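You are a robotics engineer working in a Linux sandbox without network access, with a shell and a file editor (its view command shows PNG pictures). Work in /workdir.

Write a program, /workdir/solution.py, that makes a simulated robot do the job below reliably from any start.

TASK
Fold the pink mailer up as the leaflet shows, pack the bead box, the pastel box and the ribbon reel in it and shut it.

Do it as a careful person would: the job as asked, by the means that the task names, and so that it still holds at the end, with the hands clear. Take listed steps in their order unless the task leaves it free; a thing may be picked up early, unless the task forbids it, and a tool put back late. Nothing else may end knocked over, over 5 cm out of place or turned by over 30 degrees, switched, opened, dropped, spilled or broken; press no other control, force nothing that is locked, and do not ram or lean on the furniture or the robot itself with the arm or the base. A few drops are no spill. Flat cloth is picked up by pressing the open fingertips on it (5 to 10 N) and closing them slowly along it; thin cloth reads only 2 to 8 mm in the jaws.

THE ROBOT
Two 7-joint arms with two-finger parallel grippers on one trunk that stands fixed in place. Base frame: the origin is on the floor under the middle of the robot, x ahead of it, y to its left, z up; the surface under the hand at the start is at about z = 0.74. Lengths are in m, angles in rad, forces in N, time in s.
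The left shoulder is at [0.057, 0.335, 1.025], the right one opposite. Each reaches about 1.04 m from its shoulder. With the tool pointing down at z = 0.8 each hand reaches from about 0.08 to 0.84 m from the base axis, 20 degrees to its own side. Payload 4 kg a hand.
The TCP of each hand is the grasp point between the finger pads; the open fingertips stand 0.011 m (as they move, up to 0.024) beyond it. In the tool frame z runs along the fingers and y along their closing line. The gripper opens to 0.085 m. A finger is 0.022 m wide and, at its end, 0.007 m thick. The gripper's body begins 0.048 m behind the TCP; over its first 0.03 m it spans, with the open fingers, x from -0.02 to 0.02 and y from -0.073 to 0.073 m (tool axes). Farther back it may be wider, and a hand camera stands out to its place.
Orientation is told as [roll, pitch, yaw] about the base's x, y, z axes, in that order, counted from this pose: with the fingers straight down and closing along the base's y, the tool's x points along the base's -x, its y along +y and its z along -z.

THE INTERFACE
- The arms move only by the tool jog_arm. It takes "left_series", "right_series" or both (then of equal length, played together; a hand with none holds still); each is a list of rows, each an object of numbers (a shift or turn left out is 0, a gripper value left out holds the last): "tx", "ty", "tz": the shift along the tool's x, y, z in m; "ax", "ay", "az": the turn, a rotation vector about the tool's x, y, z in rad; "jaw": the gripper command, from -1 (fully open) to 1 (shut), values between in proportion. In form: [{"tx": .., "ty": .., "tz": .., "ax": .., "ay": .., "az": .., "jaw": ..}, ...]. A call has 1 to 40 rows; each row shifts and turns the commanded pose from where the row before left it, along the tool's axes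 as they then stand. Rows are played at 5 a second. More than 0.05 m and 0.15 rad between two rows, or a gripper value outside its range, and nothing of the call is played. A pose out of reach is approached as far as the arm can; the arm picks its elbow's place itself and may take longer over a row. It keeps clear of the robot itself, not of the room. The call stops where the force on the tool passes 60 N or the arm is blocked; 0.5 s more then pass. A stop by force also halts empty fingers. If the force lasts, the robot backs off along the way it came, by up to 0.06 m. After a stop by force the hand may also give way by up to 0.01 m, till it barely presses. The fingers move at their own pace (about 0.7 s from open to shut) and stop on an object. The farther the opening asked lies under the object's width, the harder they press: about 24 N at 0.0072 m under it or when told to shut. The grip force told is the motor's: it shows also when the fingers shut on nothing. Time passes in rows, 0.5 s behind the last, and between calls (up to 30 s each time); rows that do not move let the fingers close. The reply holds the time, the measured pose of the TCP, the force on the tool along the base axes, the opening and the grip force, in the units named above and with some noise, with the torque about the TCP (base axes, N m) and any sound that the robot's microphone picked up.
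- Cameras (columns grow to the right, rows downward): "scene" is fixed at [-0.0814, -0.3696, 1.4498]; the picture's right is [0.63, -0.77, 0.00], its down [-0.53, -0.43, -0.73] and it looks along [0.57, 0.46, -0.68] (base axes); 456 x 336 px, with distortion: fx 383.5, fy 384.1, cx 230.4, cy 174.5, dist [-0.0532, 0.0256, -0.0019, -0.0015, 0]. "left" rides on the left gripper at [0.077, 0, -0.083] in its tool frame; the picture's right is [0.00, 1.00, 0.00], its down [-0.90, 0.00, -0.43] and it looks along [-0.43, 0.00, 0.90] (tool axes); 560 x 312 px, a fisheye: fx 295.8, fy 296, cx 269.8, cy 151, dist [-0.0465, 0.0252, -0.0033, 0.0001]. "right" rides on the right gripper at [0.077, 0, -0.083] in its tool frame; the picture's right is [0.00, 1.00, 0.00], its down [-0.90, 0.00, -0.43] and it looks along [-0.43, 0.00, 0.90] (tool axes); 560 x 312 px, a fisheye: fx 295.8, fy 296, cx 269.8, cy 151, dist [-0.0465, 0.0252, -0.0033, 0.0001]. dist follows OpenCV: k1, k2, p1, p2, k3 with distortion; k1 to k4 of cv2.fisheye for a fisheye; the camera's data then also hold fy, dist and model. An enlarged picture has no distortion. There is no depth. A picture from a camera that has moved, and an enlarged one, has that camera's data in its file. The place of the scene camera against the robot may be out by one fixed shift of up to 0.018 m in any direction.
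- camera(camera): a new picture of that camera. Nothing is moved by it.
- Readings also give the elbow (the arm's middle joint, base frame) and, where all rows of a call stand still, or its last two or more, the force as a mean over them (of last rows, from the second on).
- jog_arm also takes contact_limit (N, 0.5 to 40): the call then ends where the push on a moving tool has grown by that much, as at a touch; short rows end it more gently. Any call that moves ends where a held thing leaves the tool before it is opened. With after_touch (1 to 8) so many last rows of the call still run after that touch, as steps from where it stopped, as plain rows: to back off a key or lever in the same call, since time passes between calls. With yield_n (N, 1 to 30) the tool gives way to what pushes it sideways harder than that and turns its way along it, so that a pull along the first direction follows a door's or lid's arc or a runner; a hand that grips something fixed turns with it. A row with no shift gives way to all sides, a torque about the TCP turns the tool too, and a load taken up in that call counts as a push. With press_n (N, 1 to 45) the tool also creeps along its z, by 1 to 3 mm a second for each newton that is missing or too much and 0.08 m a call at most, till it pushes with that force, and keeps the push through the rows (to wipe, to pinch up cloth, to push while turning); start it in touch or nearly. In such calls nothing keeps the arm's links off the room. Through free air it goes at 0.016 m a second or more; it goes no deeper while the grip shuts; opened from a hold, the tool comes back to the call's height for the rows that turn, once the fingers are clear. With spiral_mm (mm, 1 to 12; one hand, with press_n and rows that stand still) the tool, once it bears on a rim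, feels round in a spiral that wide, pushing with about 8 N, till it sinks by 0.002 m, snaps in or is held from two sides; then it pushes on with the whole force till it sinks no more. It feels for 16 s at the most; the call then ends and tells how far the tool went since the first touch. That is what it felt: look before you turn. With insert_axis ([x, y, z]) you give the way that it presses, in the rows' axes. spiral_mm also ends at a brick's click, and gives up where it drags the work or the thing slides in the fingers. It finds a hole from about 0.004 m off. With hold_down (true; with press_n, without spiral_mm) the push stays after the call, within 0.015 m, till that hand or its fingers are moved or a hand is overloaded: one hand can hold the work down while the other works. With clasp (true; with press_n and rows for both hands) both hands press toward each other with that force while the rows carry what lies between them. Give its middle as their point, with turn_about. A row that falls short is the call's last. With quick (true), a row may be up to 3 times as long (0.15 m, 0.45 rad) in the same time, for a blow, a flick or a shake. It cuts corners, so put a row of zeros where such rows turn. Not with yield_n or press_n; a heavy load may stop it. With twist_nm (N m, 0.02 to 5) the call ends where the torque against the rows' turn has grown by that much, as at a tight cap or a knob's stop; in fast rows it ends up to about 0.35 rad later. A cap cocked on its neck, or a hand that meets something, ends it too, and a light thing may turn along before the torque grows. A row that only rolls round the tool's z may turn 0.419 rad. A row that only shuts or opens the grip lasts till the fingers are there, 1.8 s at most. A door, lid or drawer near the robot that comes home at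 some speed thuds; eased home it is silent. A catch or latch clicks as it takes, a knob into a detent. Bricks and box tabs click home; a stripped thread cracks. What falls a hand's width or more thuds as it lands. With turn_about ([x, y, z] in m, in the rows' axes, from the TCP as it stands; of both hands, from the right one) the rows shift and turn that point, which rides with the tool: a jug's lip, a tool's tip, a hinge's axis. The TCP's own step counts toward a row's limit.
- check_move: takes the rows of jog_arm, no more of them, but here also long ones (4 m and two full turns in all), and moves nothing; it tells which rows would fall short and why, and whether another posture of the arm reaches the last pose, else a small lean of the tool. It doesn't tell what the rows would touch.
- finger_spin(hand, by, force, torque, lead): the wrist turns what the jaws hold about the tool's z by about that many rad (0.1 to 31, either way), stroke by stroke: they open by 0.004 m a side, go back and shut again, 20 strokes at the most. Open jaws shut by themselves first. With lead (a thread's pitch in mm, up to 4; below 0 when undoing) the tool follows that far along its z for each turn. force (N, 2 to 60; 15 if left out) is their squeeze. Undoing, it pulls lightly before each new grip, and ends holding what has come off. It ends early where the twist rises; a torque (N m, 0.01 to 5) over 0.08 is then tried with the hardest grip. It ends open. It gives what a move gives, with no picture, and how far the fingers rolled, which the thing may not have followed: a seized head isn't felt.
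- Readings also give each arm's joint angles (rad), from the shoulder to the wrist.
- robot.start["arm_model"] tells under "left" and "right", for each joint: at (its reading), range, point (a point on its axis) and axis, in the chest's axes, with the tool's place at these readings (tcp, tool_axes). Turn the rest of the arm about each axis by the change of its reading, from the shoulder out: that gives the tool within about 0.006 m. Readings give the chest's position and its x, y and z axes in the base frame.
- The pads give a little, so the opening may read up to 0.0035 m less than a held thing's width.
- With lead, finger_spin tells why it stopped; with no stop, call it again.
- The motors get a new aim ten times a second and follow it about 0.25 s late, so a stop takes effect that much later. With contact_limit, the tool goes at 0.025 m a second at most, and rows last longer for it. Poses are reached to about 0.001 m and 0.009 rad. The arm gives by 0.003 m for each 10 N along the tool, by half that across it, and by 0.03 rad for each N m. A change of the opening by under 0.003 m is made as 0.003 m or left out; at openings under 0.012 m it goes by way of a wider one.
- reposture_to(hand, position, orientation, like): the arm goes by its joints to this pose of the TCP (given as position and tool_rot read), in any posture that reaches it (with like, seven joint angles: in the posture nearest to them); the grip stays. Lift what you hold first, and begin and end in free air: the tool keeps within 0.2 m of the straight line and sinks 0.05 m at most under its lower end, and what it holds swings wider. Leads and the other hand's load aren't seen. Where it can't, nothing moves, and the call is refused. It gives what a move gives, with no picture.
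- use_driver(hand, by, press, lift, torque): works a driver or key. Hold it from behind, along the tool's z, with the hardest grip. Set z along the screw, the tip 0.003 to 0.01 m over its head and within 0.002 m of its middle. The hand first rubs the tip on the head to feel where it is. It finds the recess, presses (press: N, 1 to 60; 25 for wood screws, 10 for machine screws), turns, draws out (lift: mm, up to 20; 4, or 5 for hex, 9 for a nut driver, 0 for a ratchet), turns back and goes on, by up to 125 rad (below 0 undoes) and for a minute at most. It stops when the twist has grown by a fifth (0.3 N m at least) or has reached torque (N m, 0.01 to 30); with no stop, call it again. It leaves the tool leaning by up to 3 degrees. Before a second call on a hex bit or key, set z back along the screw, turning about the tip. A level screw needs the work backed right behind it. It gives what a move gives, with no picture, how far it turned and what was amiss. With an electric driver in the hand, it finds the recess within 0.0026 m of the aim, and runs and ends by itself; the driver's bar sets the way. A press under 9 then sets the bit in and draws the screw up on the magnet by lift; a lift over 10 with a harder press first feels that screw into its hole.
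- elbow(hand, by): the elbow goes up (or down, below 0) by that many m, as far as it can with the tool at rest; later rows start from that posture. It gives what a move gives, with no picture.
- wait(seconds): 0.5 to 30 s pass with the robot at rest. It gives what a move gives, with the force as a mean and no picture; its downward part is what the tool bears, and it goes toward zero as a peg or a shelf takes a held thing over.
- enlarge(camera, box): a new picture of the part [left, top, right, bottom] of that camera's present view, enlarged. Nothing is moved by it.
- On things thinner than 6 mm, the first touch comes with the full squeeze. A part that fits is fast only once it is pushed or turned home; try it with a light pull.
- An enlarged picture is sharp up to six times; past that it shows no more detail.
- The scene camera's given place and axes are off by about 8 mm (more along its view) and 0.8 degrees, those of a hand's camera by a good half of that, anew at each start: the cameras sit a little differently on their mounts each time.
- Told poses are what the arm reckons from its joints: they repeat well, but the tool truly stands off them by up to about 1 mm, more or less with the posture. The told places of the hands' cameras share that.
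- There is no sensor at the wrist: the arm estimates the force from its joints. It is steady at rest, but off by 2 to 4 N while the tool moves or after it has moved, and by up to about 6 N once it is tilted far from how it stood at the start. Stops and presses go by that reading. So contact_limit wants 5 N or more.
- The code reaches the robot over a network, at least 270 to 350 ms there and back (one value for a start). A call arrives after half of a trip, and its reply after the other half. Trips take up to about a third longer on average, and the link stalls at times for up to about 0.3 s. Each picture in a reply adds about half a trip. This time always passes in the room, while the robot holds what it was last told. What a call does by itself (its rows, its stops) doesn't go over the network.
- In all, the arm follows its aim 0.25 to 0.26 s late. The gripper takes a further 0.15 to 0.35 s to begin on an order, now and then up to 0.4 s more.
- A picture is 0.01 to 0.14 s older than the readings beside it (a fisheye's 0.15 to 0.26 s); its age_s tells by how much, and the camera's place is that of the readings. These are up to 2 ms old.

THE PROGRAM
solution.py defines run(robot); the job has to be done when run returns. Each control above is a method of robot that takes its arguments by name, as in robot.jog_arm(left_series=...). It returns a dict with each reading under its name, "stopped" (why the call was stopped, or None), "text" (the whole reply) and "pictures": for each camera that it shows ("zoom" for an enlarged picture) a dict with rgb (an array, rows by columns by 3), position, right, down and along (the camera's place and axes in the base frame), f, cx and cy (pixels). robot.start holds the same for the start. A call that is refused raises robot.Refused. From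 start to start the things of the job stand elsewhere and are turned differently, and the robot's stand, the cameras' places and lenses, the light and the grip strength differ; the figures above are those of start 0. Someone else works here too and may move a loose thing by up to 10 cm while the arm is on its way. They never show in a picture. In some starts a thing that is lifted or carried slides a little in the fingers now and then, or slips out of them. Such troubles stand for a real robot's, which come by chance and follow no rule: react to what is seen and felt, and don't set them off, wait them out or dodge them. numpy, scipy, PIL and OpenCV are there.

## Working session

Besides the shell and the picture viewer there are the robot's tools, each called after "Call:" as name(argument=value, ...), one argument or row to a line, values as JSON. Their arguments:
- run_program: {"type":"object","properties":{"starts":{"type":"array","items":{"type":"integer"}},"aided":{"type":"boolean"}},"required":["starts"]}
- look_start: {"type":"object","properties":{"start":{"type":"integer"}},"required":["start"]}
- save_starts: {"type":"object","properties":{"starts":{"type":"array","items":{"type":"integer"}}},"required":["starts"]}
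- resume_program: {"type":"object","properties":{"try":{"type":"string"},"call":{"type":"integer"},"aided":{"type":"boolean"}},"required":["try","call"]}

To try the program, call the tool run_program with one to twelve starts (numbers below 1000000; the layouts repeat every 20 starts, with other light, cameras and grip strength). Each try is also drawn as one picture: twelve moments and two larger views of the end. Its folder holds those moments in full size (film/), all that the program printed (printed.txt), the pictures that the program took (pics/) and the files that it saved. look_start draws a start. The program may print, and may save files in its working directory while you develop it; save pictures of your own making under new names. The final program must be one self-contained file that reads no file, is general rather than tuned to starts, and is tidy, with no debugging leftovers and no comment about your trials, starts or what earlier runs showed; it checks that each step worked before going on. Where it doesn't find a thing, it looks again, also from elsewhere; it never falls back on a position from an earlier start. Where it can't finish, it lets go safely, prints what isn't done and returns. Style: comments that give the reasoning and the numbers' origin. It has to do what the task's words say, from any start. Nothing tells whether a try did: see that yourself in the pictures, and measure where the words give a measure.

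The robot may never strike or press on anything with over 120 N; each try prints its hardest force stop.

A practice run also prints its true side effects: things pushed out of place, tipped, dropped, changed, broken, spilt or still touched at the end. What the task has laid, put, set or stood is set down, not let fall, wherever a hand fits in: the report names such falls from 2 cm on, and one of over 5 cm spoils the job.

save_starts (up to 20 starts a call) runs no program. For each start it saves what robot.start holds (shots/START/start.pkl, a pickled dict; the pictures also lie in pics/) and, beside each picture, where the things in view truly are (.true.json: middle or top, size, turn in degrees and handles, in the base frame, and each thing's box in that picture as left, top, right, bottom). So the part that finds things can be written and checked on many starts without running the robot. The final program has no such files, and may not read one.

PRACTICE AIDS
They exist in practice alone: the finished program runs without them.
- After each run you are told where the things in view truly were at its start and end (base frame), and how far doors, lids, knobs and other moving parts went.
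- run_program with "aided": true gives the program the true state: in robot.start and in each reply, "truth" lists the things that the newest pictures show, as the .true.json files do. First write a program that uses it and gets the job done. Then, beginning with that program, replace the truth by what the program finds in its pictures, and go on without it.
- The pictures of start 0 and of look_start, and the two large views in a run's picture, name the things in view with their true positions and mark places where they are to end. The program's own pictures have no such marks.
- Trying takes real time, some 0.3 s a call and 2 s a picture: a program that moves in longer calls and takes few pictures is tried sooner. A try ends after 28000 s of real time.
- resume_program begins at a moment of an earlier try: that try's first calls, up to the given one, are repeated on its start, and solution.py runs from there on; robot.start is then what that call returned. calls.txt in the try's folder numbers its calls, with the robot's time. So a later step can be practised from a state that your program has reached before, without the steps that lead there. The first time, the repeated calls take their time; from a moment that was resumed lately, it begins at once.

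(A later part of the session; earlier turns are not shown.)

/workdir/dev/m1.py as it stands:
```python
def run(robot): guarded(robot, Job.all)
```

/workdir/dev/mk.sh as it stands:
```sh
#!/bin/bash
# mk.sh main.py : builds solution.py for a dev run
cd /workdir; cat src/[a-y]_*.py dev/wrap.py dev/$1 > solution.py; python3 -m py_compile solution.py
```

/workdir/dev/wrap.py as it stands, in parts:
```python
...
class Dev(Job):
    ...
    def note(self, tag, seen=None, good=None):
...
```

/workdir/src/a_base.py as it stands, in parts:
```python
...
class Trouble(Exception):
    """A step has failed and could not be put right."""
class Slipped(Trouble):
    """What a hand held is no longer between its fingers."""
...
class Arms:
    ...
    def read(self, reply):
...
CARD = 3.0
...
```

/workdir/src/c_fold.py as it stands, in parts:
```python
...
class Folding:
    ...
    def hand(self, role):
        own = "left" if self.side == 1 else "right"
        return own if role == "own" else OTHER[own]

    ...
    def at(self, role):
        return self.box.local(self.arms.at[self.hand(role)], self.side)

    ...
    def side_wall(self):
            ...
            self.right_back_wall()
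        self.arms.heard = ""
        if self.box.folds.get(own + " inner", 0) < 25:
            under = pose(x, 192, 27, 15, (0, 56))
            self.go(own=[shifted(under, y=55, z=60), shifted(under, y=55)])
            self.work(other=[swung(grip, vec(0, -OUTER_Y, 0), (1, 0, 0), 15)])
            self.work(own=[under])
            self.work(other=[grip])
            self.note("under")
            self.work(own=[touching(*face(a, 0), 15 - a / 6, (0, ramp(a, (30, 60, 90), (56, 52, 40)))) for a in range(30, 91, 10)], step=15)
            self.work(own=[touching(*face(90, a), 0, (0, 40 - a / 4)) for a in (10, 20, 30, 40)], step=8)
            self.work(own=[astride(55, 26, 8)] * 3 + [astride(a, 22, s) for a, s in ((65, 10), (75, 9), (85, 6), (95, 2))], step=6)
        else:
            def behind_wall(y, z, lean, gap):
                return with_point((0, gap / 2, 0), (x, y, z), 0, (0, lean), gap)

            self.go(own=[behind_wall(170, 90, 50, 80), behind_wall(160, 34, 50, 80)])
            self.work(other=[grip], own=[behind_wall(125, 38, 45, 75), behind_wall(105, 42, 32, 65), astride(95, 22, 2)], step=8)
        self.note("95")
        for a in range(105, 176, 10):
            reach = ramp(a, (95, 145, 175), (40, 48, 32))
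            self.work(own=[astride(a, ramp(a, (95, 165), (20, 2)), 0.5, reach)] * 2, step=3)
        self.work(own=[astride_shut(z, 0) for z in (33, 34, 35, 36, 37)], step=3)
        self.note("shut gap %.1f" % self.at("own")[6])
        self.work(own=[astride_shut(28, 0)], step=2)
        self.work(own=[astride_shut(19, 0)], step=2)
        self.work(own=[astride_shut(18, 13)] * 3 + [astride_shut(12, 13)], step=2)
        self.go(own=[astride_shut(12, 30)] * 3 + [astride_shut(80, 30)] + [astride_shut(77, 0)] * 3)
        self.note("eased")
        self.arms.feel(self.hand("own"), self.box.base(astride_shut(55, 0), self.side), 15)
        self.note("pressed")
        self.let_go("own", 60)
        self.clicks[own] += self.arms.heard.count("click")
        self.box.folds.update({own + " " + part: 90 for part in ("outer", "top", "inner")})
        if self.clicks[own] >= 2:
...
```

```bash
cd /workdir; python3 - <<'E'
def sub(path, old, new):
    s=open(path).read(); assert s.count(old)==1,(path,old,s.count(old)); open(path,'w').write(s.replace(old,new))
C='src/c_fold.py'
sub(C,'''            self.note("under")
''','''            self.note("under")
            if self.arms.force[self.hand("other")][2] > 12:
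                raise Slipped("the front wall has turned in the fingers")
''')
sub(C,'''        self.note("shut gap %.1f" % self.at("own")[6])
''','''        self.note("shut gap %.1f" % self.at("own")[6])
        if self.at("own")[6] < 2.4 * CARD:
            raise Trouble("the two walls are not both between the fingers")
''')
E
grep -h "under t" runs/036_start*/notes.txt | cut -c1-70; dev/mk.sh m1.py
```

```text
#138 under t=342.8 fL -1,2,0 fR 0,2,-0 | M 456,1,1 y0 t0 | BW85 LBE80 
#192 under t=468.9 fL -2,-0,1 fR -1,-5,18 | M 462,-6,2 y0 t2 | BW89 LB
#219 under t=528.5 fL -2,-0,0 fR -2,0,1 | M 462,-4,4 y0 t3 | BW89 LBE8
#130 under t=333.8 fL 0,-1,1 fR 0,-1,-0 | M 456,22,1 y1 t0 | BW85 LBE8
#159 under t=401.8 fL 2,-1,-4 fR 0,-3,5 | M 456,21,3 y0 t3 | BW88 LBE8
#124 under t=321.2 fL 1,1,3 fR 3,1,1 | M 472,-8,1 y1 t0 | BW85 LBE81 L
#153 under t=383.7 fL 2,2,-1 fR 2,-0,3 | M 473,-10,3 y0 t3 | BW88 LBE8
#130 under t=336.8 fL 1,0,0 fR 0,-4,-0 | M 456,-1,1 y0 t0 | BW85 LBE80
#159 under t=400.1 fL 1,-3,-2 fR -2,-3,1 | M 456,-1,3 y-1 t3 | BW88 LB
#107 under t=291.2 fL 0,2,1 fR 0,-0,-1 | M 475,0,1 y0 t0 | BW84 LBE83 
#136 under t=356.8 fL -1,2,0 fR -1,-2,1 | M 476,-3,3 y0 t3 | BW88 LBE8
#129 under t=337.2 fL 1,0,4 fR -2,-1,1 | M 455,0,1 y0 t0 | BW85 LBE81 
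#159 under t=408.9 fL -0,-0,-2 fR 0,-0,4 | M 456,-1,4 y-1 t3 | BW88 LB
#107 under t=276.6 fL -1,2,3 fR 1,1,-2 | M 474,1,1 y0 t0 | BW84 LBE81 
#136 under t=340.4 fL -0,2,-0 fR 3,-2,2 | M 477,-1,4 y0 t3 | BW88 LBE8
#137 under t=338.1 fL -0,-1,2 fR -3,-2,-1 | M 523,22,1 y-1 t0 | BW84 L
#216 under t=513.0 fL -0,2,-3 fR -0,-3,0 | M 522,22,3 y-1 t3 | BW88 LB
```

Call:
run_program(
  starts=[101,102,105,106,108,109,111,113,115,116,117,119],
  aided=true,
)

```text
start 101: the program ran to its end; ended at 711 s after 286 calls; force stops 0; side effects: none; picture: runs/037_start101/film.png
truly, at the start (base frame, m): pink mailer middle [0.341, 0.018, 0.741], turned -92.0 degrees; bead box middle [0.488, -0.245, 0.749], turned -156.0 degrees; pink mailer inside top [0.345, 0.018, 0.743], turned -92.0 degrees; pastel box middle [0.445, 0.274, 0.748], turned -97.0 degrees; ribbon reel middle [0.58, -0.181, 0.749], turned 131.0 degrees; pink mailer right lid wing middle [0.519, -0.092, 0.741], turned to 0.0 degrees (shut 90.0, open 0.0); pink mailer left back ear middle [0.434, 0.131, 0.741], turned to 0.0 degrees (shut 90.0, open 0.0); pink mailer right back ear middle [0.427, -0.101, 0.741], turned to 0.0 degrees (shut 90.0, open 0.0); pink mailer left lid wing middle [0.524, 0.118, 0.741], turned to 0.0 degrees (shut 90.0, open 0.0); pink mailer left outer wall middle [0.345, 0.143, 0.741], turned to -0.0 degrees (shut 90.0, open 0.0); pink mailer back wall middle [0.432, 0.015, 0.741], turned to -0.0 degrees (shut 90.0, open 0.0); pink mailer left wall top middle [0.346, 0.178, 0.741], turned to 0.0 degrees (shut 90.0, open 0.0); pink mailer right inner wall middle [0.336, -0.176, 0.741], turned to 0.0 degrees (shut 90.0, open 0.0); pink mailer lid middle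 [0.521, 0.013, 0.741], turned to -0.0 degrees (shut 90.0, open 0.0); pink mailer right wall top middle [0.337, -0.142, 0.741], turned to 0.0 degrees (shut 90.0, open 0.0); pink mailer left inner wall middle [0.347, 0.212, 0.741], turned to 0.0 degrees (shut 90.0, open 0.0)
truly, at the end (base frame, m): pink mailer right wall top middle [0.461, -0.075, 0.805], turned to 84.3 degrees (shut 90.0, open 0.0); pink mailer left wall top middle [0.462, 0.105, 0.805], turned to 87.6 degrees (shut 90.0, open 0.0); pink mailer right outer wall middle [0.461, -0.078, 0.773], turned to 89.6 degrees (shut 90.0, open 0.0); pink mailer left outer wall middle [0.462, 0.109, 0.773], turned to 89.6 degrees (shut 90.0, open 0.0); pink mailer left front ear middle [0.429, 0.105, 0.772], turned to 89.5 degrees (shut 90.0, open 0.0); pink mailer right inner wall middle [0.461, -0.071, 0.774], turned to 95.0 degrees (shut 90.0, open 0.0); pink mailer right lid wing middle [0.462, -0.065, 0.779], turned to 94.9 degrees (shut 90.0, open 0.0); pink mailer left inner wall middle [0.462, 0.102, 0.774], turned to 91.8 degrees (shut 90.0, open 0.0); pink mailer lid middle [0.462, 0.015, 0.802], turned to 91.1 degrees (shut 90.0, open 0.0); pink mailer front wall middle [0.402, 0.015, 0.773], turned to 89.2 degrees (shut 90.0, open 0.0); pink mailer tuck flap middle [0.405, 0.015, 0.772], turned to 88.5 degrees (shut 90.0, open 0.0); pink mailer back wall middle [0.52, 0.015, 0.773], turned to 91.2 degrees (shut 90.0, open 0.0); owl wing middle [0.538, -0.465, 0.745], turned -76.0 degrees; owl beak middle [0.646, -0.481, 0.745], turned -55.0 degrees; owl belly middle [0.498, -0.565, 0.745], turned -114.0 degrees; mailer leaflet middle [0.827, 0.044, 0.873], turned -89.0 degrees
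truly, parts that move: pink mailer right lid wing turns from 90 (shut) to 0 (open) degrees: 0 at the start, 0 to 161.5 on the way, 94.9 at the end; pink mailer left back ear turns from 90 (shut) to 0 (open) degrees: 0 at the start, -35.7 to 157.9 on the way, 89.5 at the end; pink mailer right back ear turns from 90 (shut) to 0 (open) degrees: 0 at the start, -35.7 to 157.1 on the way, 89.5 at the end; pink mailer left lid wing turns from 90 (shut) to 0 (open) degrees: 0 at the start, 0 to 163.8 on the way, 96.4 at the end; pink mailer left outer wall turns from 90 (shut) to 0 (open) degrees: -0 at the start, -0 to 90.4 on the way, 89.6 at the end; pink mailer back wall turns from 90 (shut) to 0 (open) degrees: -0 at the start, -0 to 150.2 on the way, 91.2 at the end; pink mailer left wall top turns from 90 (shut) to 0 (open) degrees: 0 at the start, 0 to 99.6 on the way, 87.6 at the end; pink mailer right inner wall turns from 90 (shut) to 0 (open) degrees: 0 at the start, 0 to 109.5 on the way, 95 at the end

start 102: the program ran to its end; ended at 683 s after 269 calls; force stops 0; side effects: none; picture: runs/037_start102/film.png
truly, at the start (base frame, m): pink mailer middle [0.412, -0.026, 0.741], turned -113.0 degrees; bead box middle [0.517, -0.326, 0.749], turned 83.0 degrees; pink mailer inside top [0.416, -0.028, 0.743], turned -113.0 degrees; pastel box middle [0.51, 0.293, 0.748], turned 12.0 degrees; ribbon reel middle [0.436, -0.28, 0.749], turned -162.0 degrees; pink mailer left inner wall middle [0.486, 0.153, 0.741], turned to 0.0 degrees (shut 90.0, open 0.0); pink mailer left wall top middle [0.473, 0.121, 0.741], turned to 0.0 degrees (shut 90.0, open 0.0); pink mailer left outer wall middle [0.46, 0.089, 0.741], turned to -0.0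 degrees (shut 90.0, open 0.0); pink mailer left back ear middle [0.539, 0.047, 0.741], turned to 0.0 degrees (shut 90.0, open 0.0); pink mailer left front ear middle [0.374, 0.115, 0.741], turned to -0.0 degrees (shut 90.0, open 0.0); pink mailer right lid wing middle [0.538, -0.193, 0.741], turned to 0.0 degrees (shut 90.0, open 0.0); pink mailer right back ear middle [0.45, -0.168, 0.741], turned to 0.0 degrees (shut 90.0, open 0.0); pink mailer left lid wing middle [0.619, 0.002, 0.741], turned to 0.0 degrees (shut 90.0, open 0.0); pink mailer right inner wall middle [0.337, -0.206, 0.741], turned to 0.0 degrees (shut 90.0, open 0.0); pink mailer right wall top middle [0.351, -0.174, 0.741], turned to 0.0 degrees (shut 90.0, open 0.0); pink mailer right outer wall middle [0.364, -0.142, 0.741], turned to -0.0 degrees (shut 90.0, open 0.0)
truly, at the end (base frame, m): pink mailer left wall top middle [0.458, 0.09, 0.805], turned to 83.0 degrees (shut 90.0, open 0.0); pink mailer right wall top middle [0.462, -0.09, 0.805], turned to 86.0 degrees (shut 90.0, open 0.0); pink mailer left outer wall middle [0.458, 0.094, 0.773], turned to 89.6 degrees (shut 90.0, open 0.0); pink mailer right outer wall middle [0.462, -0.093, 0.773], turned to 89.6 degrees (shut 90.0, open 0.0); pink mailer left front ear middle [0.425, 0.09, 0.772], turned to 89.5 degrees (shut 90.0, open 0.0); pink mailer left inner wall middle [0.458, 0.087, 0.774], turned to 96.3 degrees (shut 90.0, open 0.0); pink mailer right inner wall middle [0.462, -0.086, 0.774], turned to 93.3 degrees (shut 90.0, open 0.0); pink mailer right lid wing middle [0.463, -0.08, 0.779], turned to 94.3 degrees (shut 90.0, open 0.0); pink mailer lid middle [0.461, 0.0, 0.802], turned to 91.2 degrees (shut 90.0, open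 0.0); pink mailer front wall middle [0.401, -0.001, 0.773], turned to 89.2 degrees (shut 90.0, open 0.0); pink mailer tuck flap middle [0.404, -0.001, 0.772], turned to 88.4 degrees (shut 90.0, open 0.0); pink mailer back wall middle [0.519, 0.001, 0.773], turned to 91.1 degrees (shut 90.0, open 0.0); owl wing middle [0.538, -0.515, 0.745], turned -76.0 degrees; owl beak middle [0.646, -0.531, 0.745], turned -55.0 degrees; owl belly middle [0.498, -0.615, 0.745], turned -114.0 degrees
truly, parts that move: pink mailer left inner wall turns from 90 (shut) to 0 (open) degrees: 0 at the start, 0 to 109.5 on the way, 96.3 at the end; pink mailer left wall top turns from 90 (shut) to 0 (open) degrees: 0 at the start, 0 to 99.7 on the way, 83 at the end; pink mailer left outer wall turns from 90 (shut) to 0 (open) degrees: -0 at the start, -0 to 90.4 on the way, 89.6 at the end; pink mailer left back ear turns from 90 (shut) to 0 (open) degrees: 0 at the start, -35.2 to 159.2 on the way, 89.5 at the end; pink mailer left front ear turns from 90 (shut) to 0 (open) degrees: -0 at the start, -5.7 to 165.5 on the way, 89.5 at the end; pink mailer right lid wing turns from 90 (shut) to 0 (open) degrees: 0 at the start, 0 to 160.2 on the way, 94.3 at the end; pink mailer right back ear turns from 90 (shut) to 0 (open) degrees: 0 at the start, -35.2 to 157.7 on the way, 89.5 at the end; pink mailer left lid wing turns from 90 (shut) to 0 (open) degrees: 0 at the start, 0 to 164.6 on the way, 96.8 at the end

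start 105: the program ran to its end; ended at 709 s after 270 calls; force stops 0; side effects: none; picture: runs/037_start105/film.png
truly, at the start (base frame, m): pink mailer middle [0.408, -0.083, 0.741], turned -93.0 degrees; bead box middle [0.591, -0.332, 0.749], turned -98.0 degrees; pink mailer inside top [0.412, -0.083, 0.743], turned -93.0 degrees; pastel box middle [0.553, 0.197, 0.748], turned -132.0 degrees; ribbon reel middle [0.49, -0.357, 0.749], turned 153.0 degrees; pink mailer left back ear middle [0.503, 0.028, 0.741], turned to 0.0 degrees (shut 90.0, open 0.0); pink mailer left lid wing middle [0.594, 0.012, 0.741], turned to 0.0 degrees (shut 90.0, open 0.0); pink mailer right inner wall middle [0.396, -0.276, 0.741], turned to 0.0 degrees (shut 90.0, open 0.0); pink mailer left outer wall middle [0.415, 0.042, 0.741], turned to -0.0 degrees (shut 90.0, open 0.0); owl wing middle [0.538, -0.615, 0.745], turned -76.0 degrees; pink mailer left wall top middle [0.417, 0.077, 0.741], turned to 0.0 degrees (shut 90.0, open 0.0); pink mailer right wall top middle [0.398, -0.242, 0.741], turned to 0.0 degrees (shut 90.0, open 0.0); pink mailer back wall middle [0.498, -0.088, 0.741], turned to -0.0 degrees (shut 90.0, open 0.0); pink mailer left inner wall middle [0.419, 0.111, 0.741], turned to 0.0 degrees (shut 90.0, open 0.0); pink mailer lid middle [0.587, -0.093, 0.741], turned to -0.0 degrees (shut 90.0, open 0.0); pink mailer right back ear middle [0.49, -0.204, 0.741], turned to 0.0 degrees (shut 90.0, open 0.0)
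truly, at the end (base frame, m): pink mailer right wall top middle [0.459, -0.107, 0.805], turned to 84.2 degrees (shut 90.0, open 0.0); pink mailer left wall top middle [0.468, 0.073, 0.804], turned to 92.7 degrees (shut 90.0, open 0.0); pink mailer right outer wall middle [0.459, -0.11, 0.773], turned to 89.6 degrees (shut 90.0, open 0.0); pink mailer left front ear middle [0.435, 0.075, 0.772], turned to 89.5 degrees (shut 90.0, open 0.0); pink mailer left outer wall middle [0.469, 0.077, 0.773], turned to 89.6 degrees (shut 90.0, open 0.0); pink mailer right inner wall middle [0.459, -0.103, 0.774], turned to 95.1 degrees (shut 90.0, open 0.0); pink mailer right lid wing middle [0.46, -0.096, 0.779], turned to 97.3 degrees (shut 90.0, open 0.0); pink mailer left lid wing middle [0.468, 0.064, 0.779], turned to 94.0 degrees (shut 90.0, open 0.0); pink mailer left inner wall middle [0.468, 0.07, 0.773], turned to 86.6 degrees (shut 90.0, open 0.0); pink mailer lid middle [0.464, -0.017, 0.802], turned to 91.1 degrees (shut 90.0, open 0.0); pink mailer front wall middle [0.404, -0.014, 0.773], turned to 89.3 degrees (shut 90.0, open 0.0); pink mailer tuck flap middle [0.407, -0.014, 0.772], turned to 88.5 degrees (shut 90.0, open 0.0); pink mailer back wall middle [0.522, -0.02, 0.773], turned to 91.1 degrees (shut 90.0, open 0.0); teal t-shirt middle [0.484, 0.561, 0.763], its own corners (two of the hem, then the upper outer ends) [[0.403, 0.519, 0.742], [0.486, 0.481, 0.755], [0.56, 0.491, 0.751], [0.423, 0.65, 0.741]], the middle of its top edge [0.595, 0.558, 0.754], 24% lying open; mailer leaflet middle [0.831, -0.065, 0.873], turned -89.0 degrees; owl wing middle [0.538, -0.615, 0.745], turned -76.0 degrees
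truly, parts that move: pink mailer left back ear turns from 90 (shut) to 0 (open) degrees: 0 at the start, -43 to 157.7 on the way, 89.5 at the end; pink mailer left lid wing turns from 90 (shut) to 0 (open) degrees: 0 at the start, 0 to 159.7 on the way, 94 at the end; pink mailer right inner wall turns from 90 (shut) to 0 (open) degrees: 0 at the start, 0 to 110.2 on the way, 95.1 at the end; pink mailer left outer wall turns from 90 (shut) to 0 (open) degrees: -0 at the start, -0 to 90.4 on the way, 89.6 at the end; pink mailer left wall top turns from 90 (shut) to 0 (open) degrees: 0 at the start, 0 to 99.6 on the way, 92.7 at the end; pink mailer right wall top turns from 90 (shut) to 0 (open) degrees: 0 at the start, 0 to 99.1 on the way, 84.2 at the end; pink mailer back wall turns from 90 (shut) to 0 (open) degrees: -0 at the start, -0 to 152.1 on the way, 91.1 at the end; pink mailer left inner wall turns from 90 (shut) to 0 (open) degrees: 0 at the start, 0 to 110.1 on the way, 86.6 at the end

start 106: the program ran to its end; ended at 739 s after 290 calls; force stops 0; side effects: none; picture: runs/037_start106/film.png
truly, at the start (base frame, m): pink mailer middle [0.312, -0.087, 0.741], turned -97.0 degrees; bead box middle [0.577, -0.339, 0.749], turned -51.0 degrees; pink mailer inside top [0.316, -0.087, 0.743], turned -97.0 degrees; pastel box middle [0.614, 0.185, 0.748], turned 133.0 degrees; ribbon reel middle [0.435, -0.324, 0.749], turned -86.0 degrees; pink mailer left outer wall middle [0.328, 0.037, 0.741], turned to -0.0 degrees (shut 90.0, open 0.0); pink mailer left back ear middle [0.415, 0.017, 0.741], turned to 0.0 degrees (shut 90.0, open 0.0); pink mailer left wall top middle [0.332, 0.072, 0.741], turned to 0.0 degrees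 (shut 90.0, open 0.0); pink mailer left inner wall middle [0.337, 0.106, 0.741], turned to 0.0 degrees (shut 90.0, open 0.0); pink mailer left front ear middle [0.238, 0.04, 0.741], turned to -0.0 degrees (shut 90.0, open 0.0); pink mailer left lid wing middle [0.504, -0.005, 0.741], turned to 0.0 degrees (shut 90.0, open 0.0); pink mailer back wall middle [0.402, -0.098, 0.741], turned to -0.0 degrees (shut 90.0, open 0.0); pink mailer right lid wing middle [0.477, -0.214, 0.741], turned to 0.0 degrees (shut 90.0, open 0.0); owl wing middle [0.488, -0.615, 0.745], turned -76.0 degrees; owl beak middle [0.596, -0.631, 0.745], turned -55.0 degrees; pink mailer lid middle [0.49, -0.109, 0.741], turned to -0.0 degrees (shut 90.0, open 0.0)
truly, at the end (base frame, m): pink mailer right wall top middle [0.458, -0.088, 0.805], turned to 83.5 degrees (shut 90.0, open 0.0); pink mailer left wall top middle [0.457, 0.092, 0.805], turned to 83.1 degrees (shut 90.0, open 0.0); pink mailer right outer wall middle [0.458, -0.092, 0.773], turned to 89.6 degrees (shut 90.0, open 0.0); pink mailer left outer wall middle [0.457, 0.095, 0.773], turned to 89.6 degrees (shut 90.0, open 0.0); pink mailer left front ear middle [0.424, 0.092, 0.772], turned to 89.5 degrees (shut 90.0, open 0.0); pink mailer right inner wall middle [0.458, -0.085, 0.774], turned to 95.8 degrees (shut 90.0, open 0.0); pink mailer left inner wall middle [0.457, 0.088, 0.774], turned to 96.2 degrees (shut 90.0, open 0.0); pink mailer right lid wing middle [0.458, -0.079, 0.779], turned to 93.5 degrees (shut 90.0, open 0.0); pink mailer lid middle [0.458, 0.002, 0.802], turned to 91.1 degrees (shut 90.0, open 0.0); pink mailer front wall middle [0.398, 0.002, 0.773], turned to 89.2 degrees (shut 90.0, open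 0.0); pink mailer tuck flap middle [0.401, 0.002, 0.772], turned to 88.4 degrees (shut 90.0, open 0.0); pink mailer back wall middle [0.516, 0.002, 0.773], turned to 91.2 degrees (shut 90.0, open 0.0); mailer leaflet middle [0.776, -0.094, 0.873], turned -88.0 degrees; teal t-shirt middle [0.434, 0.561, 0.763], its own corners (two of the hem, then the upper outer ends) [[0.353, 0.519, 0.742], [0.436, 0.481, 0.755], [0.51, 0.491, 0.751], [0.373, 0.65, 0.741]], the middle of its top edge [0.545, 0.558, 0.754], 24% lying open
truly, parts that move: pink mailer left outer wall turns from 90 (shut) to 0 (open) degrees: -0 at the start, -0 to 90.4 on the way, 89.6 at the end; pink mailer left back ear turns from 90 (shut) to 0 (open) degrees: 0 at the start, -31.5 to 159.4 on the way, 89.5 at the end; pink mailer left wall top turns from 90 (shut) to 0 (open) degrees: 0 at the start, 0 to 99.4 on the way, 83.1 at the end; pink mailer left inner wall turns from 90 (shut) to 0 (open) degrees: 0 at the start, 0 to 109.9 on the way, 96.2 at the end; pink mailer left front ear turns from 90 (shut) to 0 (open) degrees: -0 at the start, -9.8 to 164.1 on the way, 89.5 at the end; pink mailer left lid wing turns from 90 (shut) to 0 (open) degrees: 0 at the start, 0 to 162.8 on the way, 95.8 at the end; pink mailer back wall turns from 90 (shut) to 0 (open) degrees: -0 at the start, -0 to 149.1 on the way, 91.2 at the end; pink mailer right lid wing turns from 90 (shut) to 0 (open) degrees: 0 at the start, 0 to 159.1 on the way, 93.5 at the end
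Trouble with the pastel box: the left hand has lost its hold.

start 108: the program ran to its end; ended at 770 s after 303 calls; force stops 0; side effects: none; picture: runs/037_start108/film.png
truly, at the start (base frame, m): pink mailer middle [0.481, -0.072, 0.741], turned -60.0 degrees; bead box middle [0.507, -0.364, 0.749], turned 115.0 degrees; pink mailer inside top [0.484, -0.07, 0.743], turned -60.0 degrees; pastel box middle [0.692, 0.231, 0.748], turned -44.0 degrees; ribbon reel middle [0.629, -0.36, 0.749], turned -29.0 degrees; pink mailer left back ear middle [0.501, 0.073, 0.741], turned to 0.0 degrees (shut 90.0, open 0.0); pink mailer left wall top middle [0.401, 0.067, 0.741], turned to 0.0 degrees (shut 90.0, open 0.0); pink mailer left inner wall middle [0.384, 0.096, 0.741], turned to 0.0 degrees (shut 90.0, open 0.0); pink mailer left outer wall middle [0.419, 0.036, 0.741], turned to -0.0 degrees (shut 90.0, open 0.0); owl wing middle [0.588, -0.615, 0.745], turned -76.0 degrees; pink mailer left lid wing middle [0.585, 0.109, 0.741], turned to 0.0 degrees (shut 90.0, open 0.0); pink mailer left front ear middle [0.346, -0.016, 0.741], turned to -0.0 degrees (shut 90.0, open 0.0); pink mailer right inner wall middle [0.577, -0.241, 0.741], turned to 0.0 degrees (shut 90.0, open 0.0); pink mailer back wall middle [0.56, -0.027, 0.741], turned to -0.0 degrees (shut 90.0, open 0.0); owl beak middle [0.696, -0.631, 0.745], turned -55.0 degrees; pink mailer right wall top middle [0.56, -0.211, 0.741], turned to 0.0 degrees (shut 90.0, open 0.0)
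truly, at the end (base frame, m): pink mailer right wall top middle [0.465, -0.092, 0.805], turned to 83.5 degrees (shut 90.0, open 0.0); pink mailer left wall top middle [0.465, 0.088, 0.805], turned to 86.0 degrees (shut 90.0, open 0.0); pink mailer right outer wall middle [0.465, -0.096, 0.773], turned to 89.6 degrees (shut 90.0, open 0.0); pink mailer left outer wall middle [0.465, 0.091, 0.773], turned to 89.6 degrees (shut 90.0, open 0.0); pink mailer left front ear middle [0.432, 0.088, 0.772], turned to 89.5 degrees (shut 90.0, open 0.0); pink mailer right lid wing middle [0.465, -0.083, 0.78], turned to 92.1 degrees (shut 90.0, open 0.0); pink mailer right inner wall middle [0.465, -0.089, 0.774], turned to 95.8 degrees (shut 90.0, open 0.0); pink mailer left inner wall middle [0.465, 0.084, 0.774], turned to 93.3 degrees (shut 90.0, open 0.0); pink mailer lid middle [0.465, -0.002, 0.803], turned to 90.4 degrees (shut 90.0, open 0.0); pink mailer tuck flap middle [0.409, -0.002, 0.773], turned to 89.2 degrees (shut 90.0, open 0.0); pink mailer front wall middle [0.406, -0.002, 0.773], turned to 89.3 degrees (shut 90.0, open 0.0); pink mailer back wall middle [0.523, -0.002, 0.773], turned to 91.1 degrees (shut 90.0, open 0.0); teal t-shirt middle [0.534, 0.561, 0.763], its own corners (two of the hem, then the upper outer ends) [[0.453, 0.519, 0.742], [0.536, 0.481, 0.755], [0.61, 0.491, 0.751], [0.473, 0.65, 0.741]], the middle of its top edge [0.645, 0.558, 0.754], 24% lying open; mailer leaflet middle [0.878, -0.172, 0.873], turned -91.0 degrees
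truly, parts that move: pink mailer left back ear turns from 90 (shut) to 0 (open) degrees: 0 at the start, -28.2 to 156 on the way, 89.5 at the end; pink mailer left wall top turns from 90 (shut) to 0 (open) degrees: 0 at the start, 0 to 99.7 on the way, 86 at the end; pink mailer left inner wall turns from 90 (shut) to 0 (open) degrees: 0 at the start, 0 to 108.7 on the way, 93.3 at the end; pink mailer left outer wall turns from 90 (shut) to 0 (open) degrees: -0 at the start, -0 to 90.4 on the way, 89.6 at the end; pink mailer left lid wing turns from 90 (shut) to 0 (open) degrees: 0 at the start, 0 to 160.8 on the way, 94.5 at the end; pink mailer left front ear turns from 90 (shut) to 0 (open) degrees: -0 at the start, -4.8 to 163.9 on the way, 89.5 at the end; pink mailer right inner wall turns from 90 (shut) to 0 (open) degrees: 0 at the start, 0 to 109.6 on the way, 95.8 at the end; pink mailer back wall turns from 90 (shut) to 0 (open) degrees: -0 at the start, -0 to 148.3 on the way, 91.1 at the end

start 109: the program ran to its end; ended at 900 s after 359 calls; force stops 0; side effects: none; picture: runs/037_start109/film.png
truly, at the start (base frame, m): pink mailer middle [0.453, 0.08, 0.741], turned 27.0 degrees; bead box middle [0.272, -0.222, 0.749], turned 44.0 degrees; pink mailer inside top [0.451, 0.083, 0.743], turned 27.0 degrees; pastel box middle [0.59, 0.286, 0.748], turned 124.0 degrees; ribbon reel middle [0.504, -0.208, 0.749], turned -17.0 degrees; pink mailer right back ear middle [0.515, 0.212, 0.741], turned to 0.0 degrees (shut 90.0, open 0.0); pink mailer right lid wing middle [0.464, 0.288, 0.741], turned to 0.0 degrees (shut 90.0, open 0.0); pink mailer right outer wall middle [0.564, 0.137, 0.741], turned to -0.0 degrees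 (shut 90.0, open 0.0); pink mailer back wall middle [0.411, 0.16, 0.741], turned to -0.0 degrees (shut 90.0, open 0.0); pink mailer right wall top middle [0.595, 0.152, 0.741], turned to 0.0 degrees (shut 90.0, open 0.0); pink mailer lid middle [0.371, 0.239, 0.741], turned to -0.0 degrees (shut 90.0, open 0.0); pink mailer right inner wall middle [0.625, 0.168, 0.741], turned to 0.0 degrees (shut 90.0, open 0.0); pink mailer right front ear middle [0.597, 0.053, 0.741], turned to -0.0 degrees (shut 90.0, open 0.0); pink mailer tuck flap middle [0.332, 0.315, 0.741], turned to -0.0 degrees (shut 90.0, open 0.0); pink mailer front wall middle [0.494, -0.001, 0.741], turned to 0.0 degrees (shut 90.0, open 0.0); pink mailer left back ear middle [0.309, 0.106, 0.741], turned to 0.0 degrees (shut 90.0, open 0.0)
truly, at the end (base frame, m): pink mailer right wall top middle [0.464, -0.03, 0.805], turned to 84.8 degrees (shut 90.0, open 0.0); pink mailer left wall top middle [0.466, 0.15, 0.805], turned to 85.1 degrees (shut 90.0, open 0.0); pink mailer right outer wall middle [0.464, -0.034, 0.773], turned to 89.6 degrees (shut 90.0, open 0.0); pink mailer left outer wall middle [0.466, 0.153, 0.773], turned to 89.6 degrees (shut 90.0, open 0.0); pink mailer left front ear middle [0.433, 0.15, 0.772], turned to 89.5 degrees (shut 90.0, open 0.0); pink mailer right inner wall middle [0.464, -0.027, 0.774], turned to 94.5 degrees (shut 90.0, open 0.0); pink mailer right lid wing middle [0.464, -0.021, 0.779], turned to 93.4 degrees (shut 90.0, open 0.0); pink mailer left inner wall middle [0.466, 0.146, 0.774], turned to 94.3 degrees (shut 90.0, open 0.0); pink mailer lid middle [0.465, 0.06, 0.802], turned to 91.1 degrees (shut 90.0, open 0.0); pink mailer front wall middle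 [0.405, 0.06, 0.773], turned to 89.2 degrees (shut 90.0, open 0.0); pink mailer tuck flap middle [0.408, 0.06, 0.772], turned to 88.4 degrees (shut 90.0, open 0.0); pink mailer back wall middle [0.523, 0.059, 0.773], turned to 91.2 degrees (shut 90.0, open 0.0); mailer leaflet middle [0.775, 0.017, 0.873], turned -88.0 degrees; owl wing middle [0.488, -0.515, 0.745], turned -76.0 degrees; teal t-shirt middle [0.433, 0.661, 0.763], its own corners (two of the hem, then the upper outer ends) [[0.353, 0.619, 0.742], [0.436, 0.581, 0.755], [0.51, 0.591, 0.751], [0.373, 0.75, 0.741]], the middle of its top edge [0.545, 0.658, 0.754], 24% lying open; owl beak middle [0.596, -0.531, 0.745], turned -55.0 degrees
truly, parts that move: pink mailer right back ear turns from 90 (shut) to 0 (open) degrees: 0 at the start, -40.7 to 157.6 on the way, 89.5 at the end; pink mailer right lid wing turns from 90 (shut) to 0 (open) degrees: 0 at the start, 0 to 159.7 on the way, 93.4 at the end; pink mailer right outer wall turns from 90 (shut) to 0 (open) degrees: -0 at the start, -0.1 to 90.4 on the way, 89.6 at the end; pink mailer back wall turns from 90 (shut) to 0 (open) degrees: -0 at the start, -0 to 151.5 on the way, 91.2 at the end; pink mailer right wall top turns from 90 (shut) to 0 (open) degrees: 0 at the start, 0 to 98.7 on the way, 84.8 at the end; pink mailer lid turns from 90 (shut) to 0 (open) degrees: -0 at the start, -3.3 to 91.1 on the way, 91.1 at the end; pink mailer right inner wall turns from 90 (shut) to 0 (open) degrees: 0 at the start, 0 to 109.8 on the way, 94.5 at the end; pink mailer right front ear turns from 90 (shut) to 0 (open) degrees: -0 at the start, -7.3 to 163.8 on the way, 89.5 at the end

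start 111: the program ran to its end; ended at 900 s after 387 calls; force stops 0; side effects: bead box was let fall 4 cm into its place; picture: runs/037_start111/film.png
truly, at the start (base frame, m): pink mailer middle [0.406, 0.041, 0.741], turned -82.0 degrees; bead box middle [0.427, -0.313, 0.749], turned 42.0 degrees; pink mailer inside top [0.41, 0.042, 0.743], turned -82.0 degrees; pastel box middle [0.556, 0.335, 0.748], turned -3.0 degrees; ribbon reel middle [0.59, -0.267, 0.749], turned 51.0 degrees; pink mailer right inner wall middle [0.431, -0.151, 0.741], turned to 0.0 degrees (shut 90.0, open 0.0); pink mailer right wall top middle [0.427, -0.117, 0.741], turned to 0.0 degrees (shut 90.0, open 0.0); pink mailer left back ear middle [0.479, 0.168, 0.741], turned to 0.0 degrees (shut 90.0, open 0.0); pink mailer left lid wing middle [0.57, 0.169, 0.741], turned to 0.0 degrees (shut 90.0, open 0.0); pink mailer right outer wall middle [0.422, -0.083, 0.741], turned to -0.0 degrees (shut 90.0, open 0.0); pink mailer right back ear middle [0.509, -0.062, 0.741], turned to 0.0 degrees (shut 90.0, open 0.0); pink mailer left wall top middle [0.384, 0.199, 0.741], turned to 0.0 degrees (shut 90.0, open 0.0); pink mailer left outer wall middle [0.389, 0.165, 0.741], turned to -0.0 degrees (shut 90.0, open 0.0); pink mailer left inner wall middle [0.38, 0.233, 0.741], turned to 0.0 degrees (shut 90.0, open 0.0); pink mailer back wall middle [0.495, 0.053, 0.741], turned to -0.0 degrees (shut 90.0, open 0.0); pink mailer lid middle [0.583, 0.065, 0.741], turned to -0.0 degrees (shut 90.0, open 0.0)
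truly, at the end (base frame, m): pink mailer middle [0.372, 0.111, 0.741], turned -101.0 degrees; bead box middle [0.481, 0.046, 0.749], turned 177.0 degrees; pink mailer inside top [0.376, 0.11, 0.743], turned -101.0 degrees; pastel box middle [0.556, 0.335, 0.748], turned -3.0 degrees; ribbon reel middle [0.59, -0.267, 0.749], turned 51.0 degrees; pink mailer left lid wing middle [0.424, 0.208, 0.856], turned to -0.4 degrees (shut 90.0, open 0.0); pink mailer tuck flap middle [0.363, 0.113, 0.93], turned to 0.5 degrees (shut 90.0, open 0.0); pink mailer left wall top middle [0.39, 0.2, 0.804], turned to 91.2 degrees (shut 90.0, open 0.0); pink mailer lid middle [0.403, 0.105, 0.855], turned to 28.5 degrees (shut 90.0, open 0.0); pink mailer left inner wall middle [0.389, 0.196, 0.773], turned to 88.1 degrees (shut 90.0, open 0.0); pink mailer left front ear middle [0.357, 0.206, 0.772], turned to 89.5 degrees (shut 90.0, open 0.0); pink mailer back wall middle [0.43, 0.1, 0.773], turned to 90.0 degrees (shut 90.0, open 0.0); pink mailer front wall middle [0.314, 0.123, 0.773], turned to 89.4 degrees (shut 90.0, open 0.0); pink mailer right lid wing middle [0.383, 0.002, 0.856], turned to -0.5 degrees (shut 90.0, open 0.0); pink mailer right wall top middle [0.355, 0.023, 0.804], turned to 91.9 degrees (shut 90.0, open 0.0); pink mailer right inner wall middle [0.355, 0.026, 0.773], turned to 87.4 degrees (shut 90.0, open 0.0)
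truly, parts that move: pink mailer right inner wall turns from 90 (shut) to 0 (open) degrees: 0 at the start, 0 to 109.8 on the way, 87.4 at the end; pink mailer right wall top turns from 90 (shut) to 0 (open) degrees: 0 at the start, 0 to 98.9 on the way, 91.9 at the end; pink mailer left back ear turns from 90 (shut) to 0 (open) degrees: 0 at the start, -38.5 to 158.9 on the way, 89.5 at the end; pink mailer left lid wing turns from 90 (shut) to 0 (open) degrees: 0 at the start, -9.5 to 0.1 on the way, -0.4 at the end; pink mailer right outer wall turns from 90 (shut) to 0 (open) degrees: -0 at the start, -0.1 to 90.4 on the way, 89.6 at the end; pink mailer right back ear turns from 90 (shut) to 0 (open) degrees: 0 at the start, -38.5 to 157.8 on the way, 89.5 at the end; pink mailer left wall top turns from 90 (shut) to 0 (open) degrees: 0 at the start, -0.1 to 99.4 on the way, 91.2 at the end; pink mailer left outer wall turns from 90 (shut) to 0 (open) degrees: -0 at the start, -0 to 90.4 on the way, 89.6 at the end
Trouble with the bead box: the mailer is not as it was left.
Trouble with the bead box: the mailer is not as it was left.
Trouble with the bead box: the mailer is not as it was left.
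Trouble with the bead box: the mailer is not as it was left.
Trouble with the bead box: the mailer is not as it was left.
Trouble with the bead box: the mailer is not as it was left.
Trouble with the bead box: the mailer is not as it was left.
Trouble with the bead box: the mailer is not as it was left.
Trouble with the bead box: the mailer is not as it was left.
Trouble with the bead box: the mailer is not as it was left.
Trouble with the bead box: the mailer is not as it was left.
Trouble with the bead box: the mailer is not as it was left.
Trouble with the bead box: the mailer is not as it was left.
Trouble with the bead box: the mailer is not as it was left.
Trouble with the bead box: the mailer is not as it was left.
TROUBLE the bead box could not be done ['stage:1461']

start 113: the program ran to its end; ended at 735 s after 306 calls; force stops 0; side effects: none; picture: runs/037_start113/film.png
truly, at the start (base frame, m): pink mailer middle [0.444, 0.067, 0.741], turned -69.0 degrees; bead box middle [0.329, -0.15, 0.749], turned -99.0 degrees; pink mailer inside top [0.448, 0.069, 0.743], turned -69.0 degrees; pastel box middle [0.459, 0.401, 0.748], turned -64.0 degrees; ribbon reel middle [0.422, -0.186, 0.749], turned 74.0 degrees; pink mailer left lid wing middle [0.573, 0.231, 0.741], turned to 0.0 degrees (shut 90.0, open 0.0); pink mailer left back ear middle [0.484, 0.208, 0.741], turned to 0.0 degrees (shut 90.0, open 0.0); pink mailer right front ear middle [0.404, -0.074, 0.741], turned to -0.0 degrees (shut 90.0, open 0.0); pink mailer right wall top middle [0.503, -0.082, 0.741], turned to 0.0 degrees (shut 90.0, open 0.0); pink mailer right inner wall middle [0.515, -0.114, 0.741], turned to 0.0 degrees (shut 90.0, open 0.0);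 pink mailer right outer wall middle [0.49, -0.049, 0.741], turned to -0.0 degrees (shut 90.0, open 0.0); pink mailer lid middle [0.611, 0.133, 0.741], turned to -0.0 degrees (shut 90.0, open 0.0); pink mailer left inner wall middle [0.373, 0.248, 0.741], turned to 0.0 degrees (shut 90.0, open 0.0); pink mailer tuck flap middle [0.69, 0.164, 0.741], turned to -0.0 degrees (shut 90.0, open 0.0); pink mailer left wall top middle [0.386, 0.216, 0.741], turned to 0.0 degrees (shut 90.0, open 0.0); pink mailer left outer wall middle [0.398, 0.183, 0.741], turned to -0.0 degrees (shut 90.0, open 0.0)
truly, at the end (base frame, m): pink mailer right wall top middle [0.458, -0.083, 0.805], turned to 86.0 degrees (shut 90.0, open 0.0); pink mailer left wall top middle [0.46, 0.098, 0.805], turned to 87.0 degrees (shut 90.0, open 0.0); pink mailer right outer wall middle [0.458, -0.086, 0.773], turned to 89.6 degrees (shut 90.0, open 0.0); pink mailer left outer wall middle [0.46, 0.101, 0.773], turned to 89.6 degrees (shut 90.0, open 0.0); pink mailer left front ear middle [0.427, 0.098, 0.772], turned to 89.5 degrees (shut 90.0, open 0.0); pink mailer right inner wall middle [0.458, -0.079, 0.774], turned to 93.3 degrees (shut 90.0, open 0.0); pink mailer right lid wing middle [0.459, -0.072, 0.779], turned to 95.6 degrees (shut 90.0, open 0.0); pink mailer left inner wall middle [0.46, 0.094, 0.774], turned to 92.3 degrees (shut 90.0, open 0.0); pink mailer lid middle [0.46, 0.008, 0.802], turned to 91.1 degrees (shut 90.0, open 0.0); pink mailer front wall middle [0.4, 0.008, 0.773], turned to 89.2 degrees (shut 90.0, open 0.0); pink mailer tuck flap middle [0.403, 0.008, 0.772], turned to 88.5 degrees (shut 90.0, open 0.0); pink mailer back wall middle [0.518, 0.007, 0.773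], turned to 91.1 degrees (shut 90.0, open 0.0); owl wing middle [0.538, -0.465, 0.745], turned -76.0 degrees; owl beak middle [0.646, -0.481, 0.745], turned -55.0 degrees; mailer leaflet middle [0.837, 0.07, 0.873], turned -90.0 degrees
truly, parts that move: pink mailer left lid wing turns from 90 (shut) to 0 (open) degrees: 0 at the start, 0 to 160 on the way, 93.9 at the end; pink mailer left back ear turns from 90 (shut) to 0 (open) degrees: 0 at the start, -38.8 to 156.6 on the way, 89.5 at the end; pink mailer right front ear turns from 90 (shut) to 0 (open) degrees: -0 at the start, -0 to 164.2 on the way, 89.5 at the end; pink mailer right wall top turns from 90 (shut) to 0 (open) degrees: 0 at the start, -0.1 to 98.6 on the way, 86 at the end; pink mailer right inner wall turns from 90 (shut) to 0 (open) degrees: 0 at the start, 0 to 110.3 on the way, 93.3 at the end; pink mailer right outer wall turns from 90 (shut) to 0 (open) degrees: -0 at the start, -0.1 to 90.4 on the way, 89.6 at the end; pink mailer lid turns from 90 (shut) to 0 (open) degrees: -0 at the start, -3.8 to 91.1 on the way, 91.1 at the end; pink mailer left inner wall turns from 90 (shut) to 0 (open) degrees: 0 at the start, -0.1 to 109.8 on the way, 92.3 at the end
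Trouble with the ribbon reel: the right hand has lost its hold.

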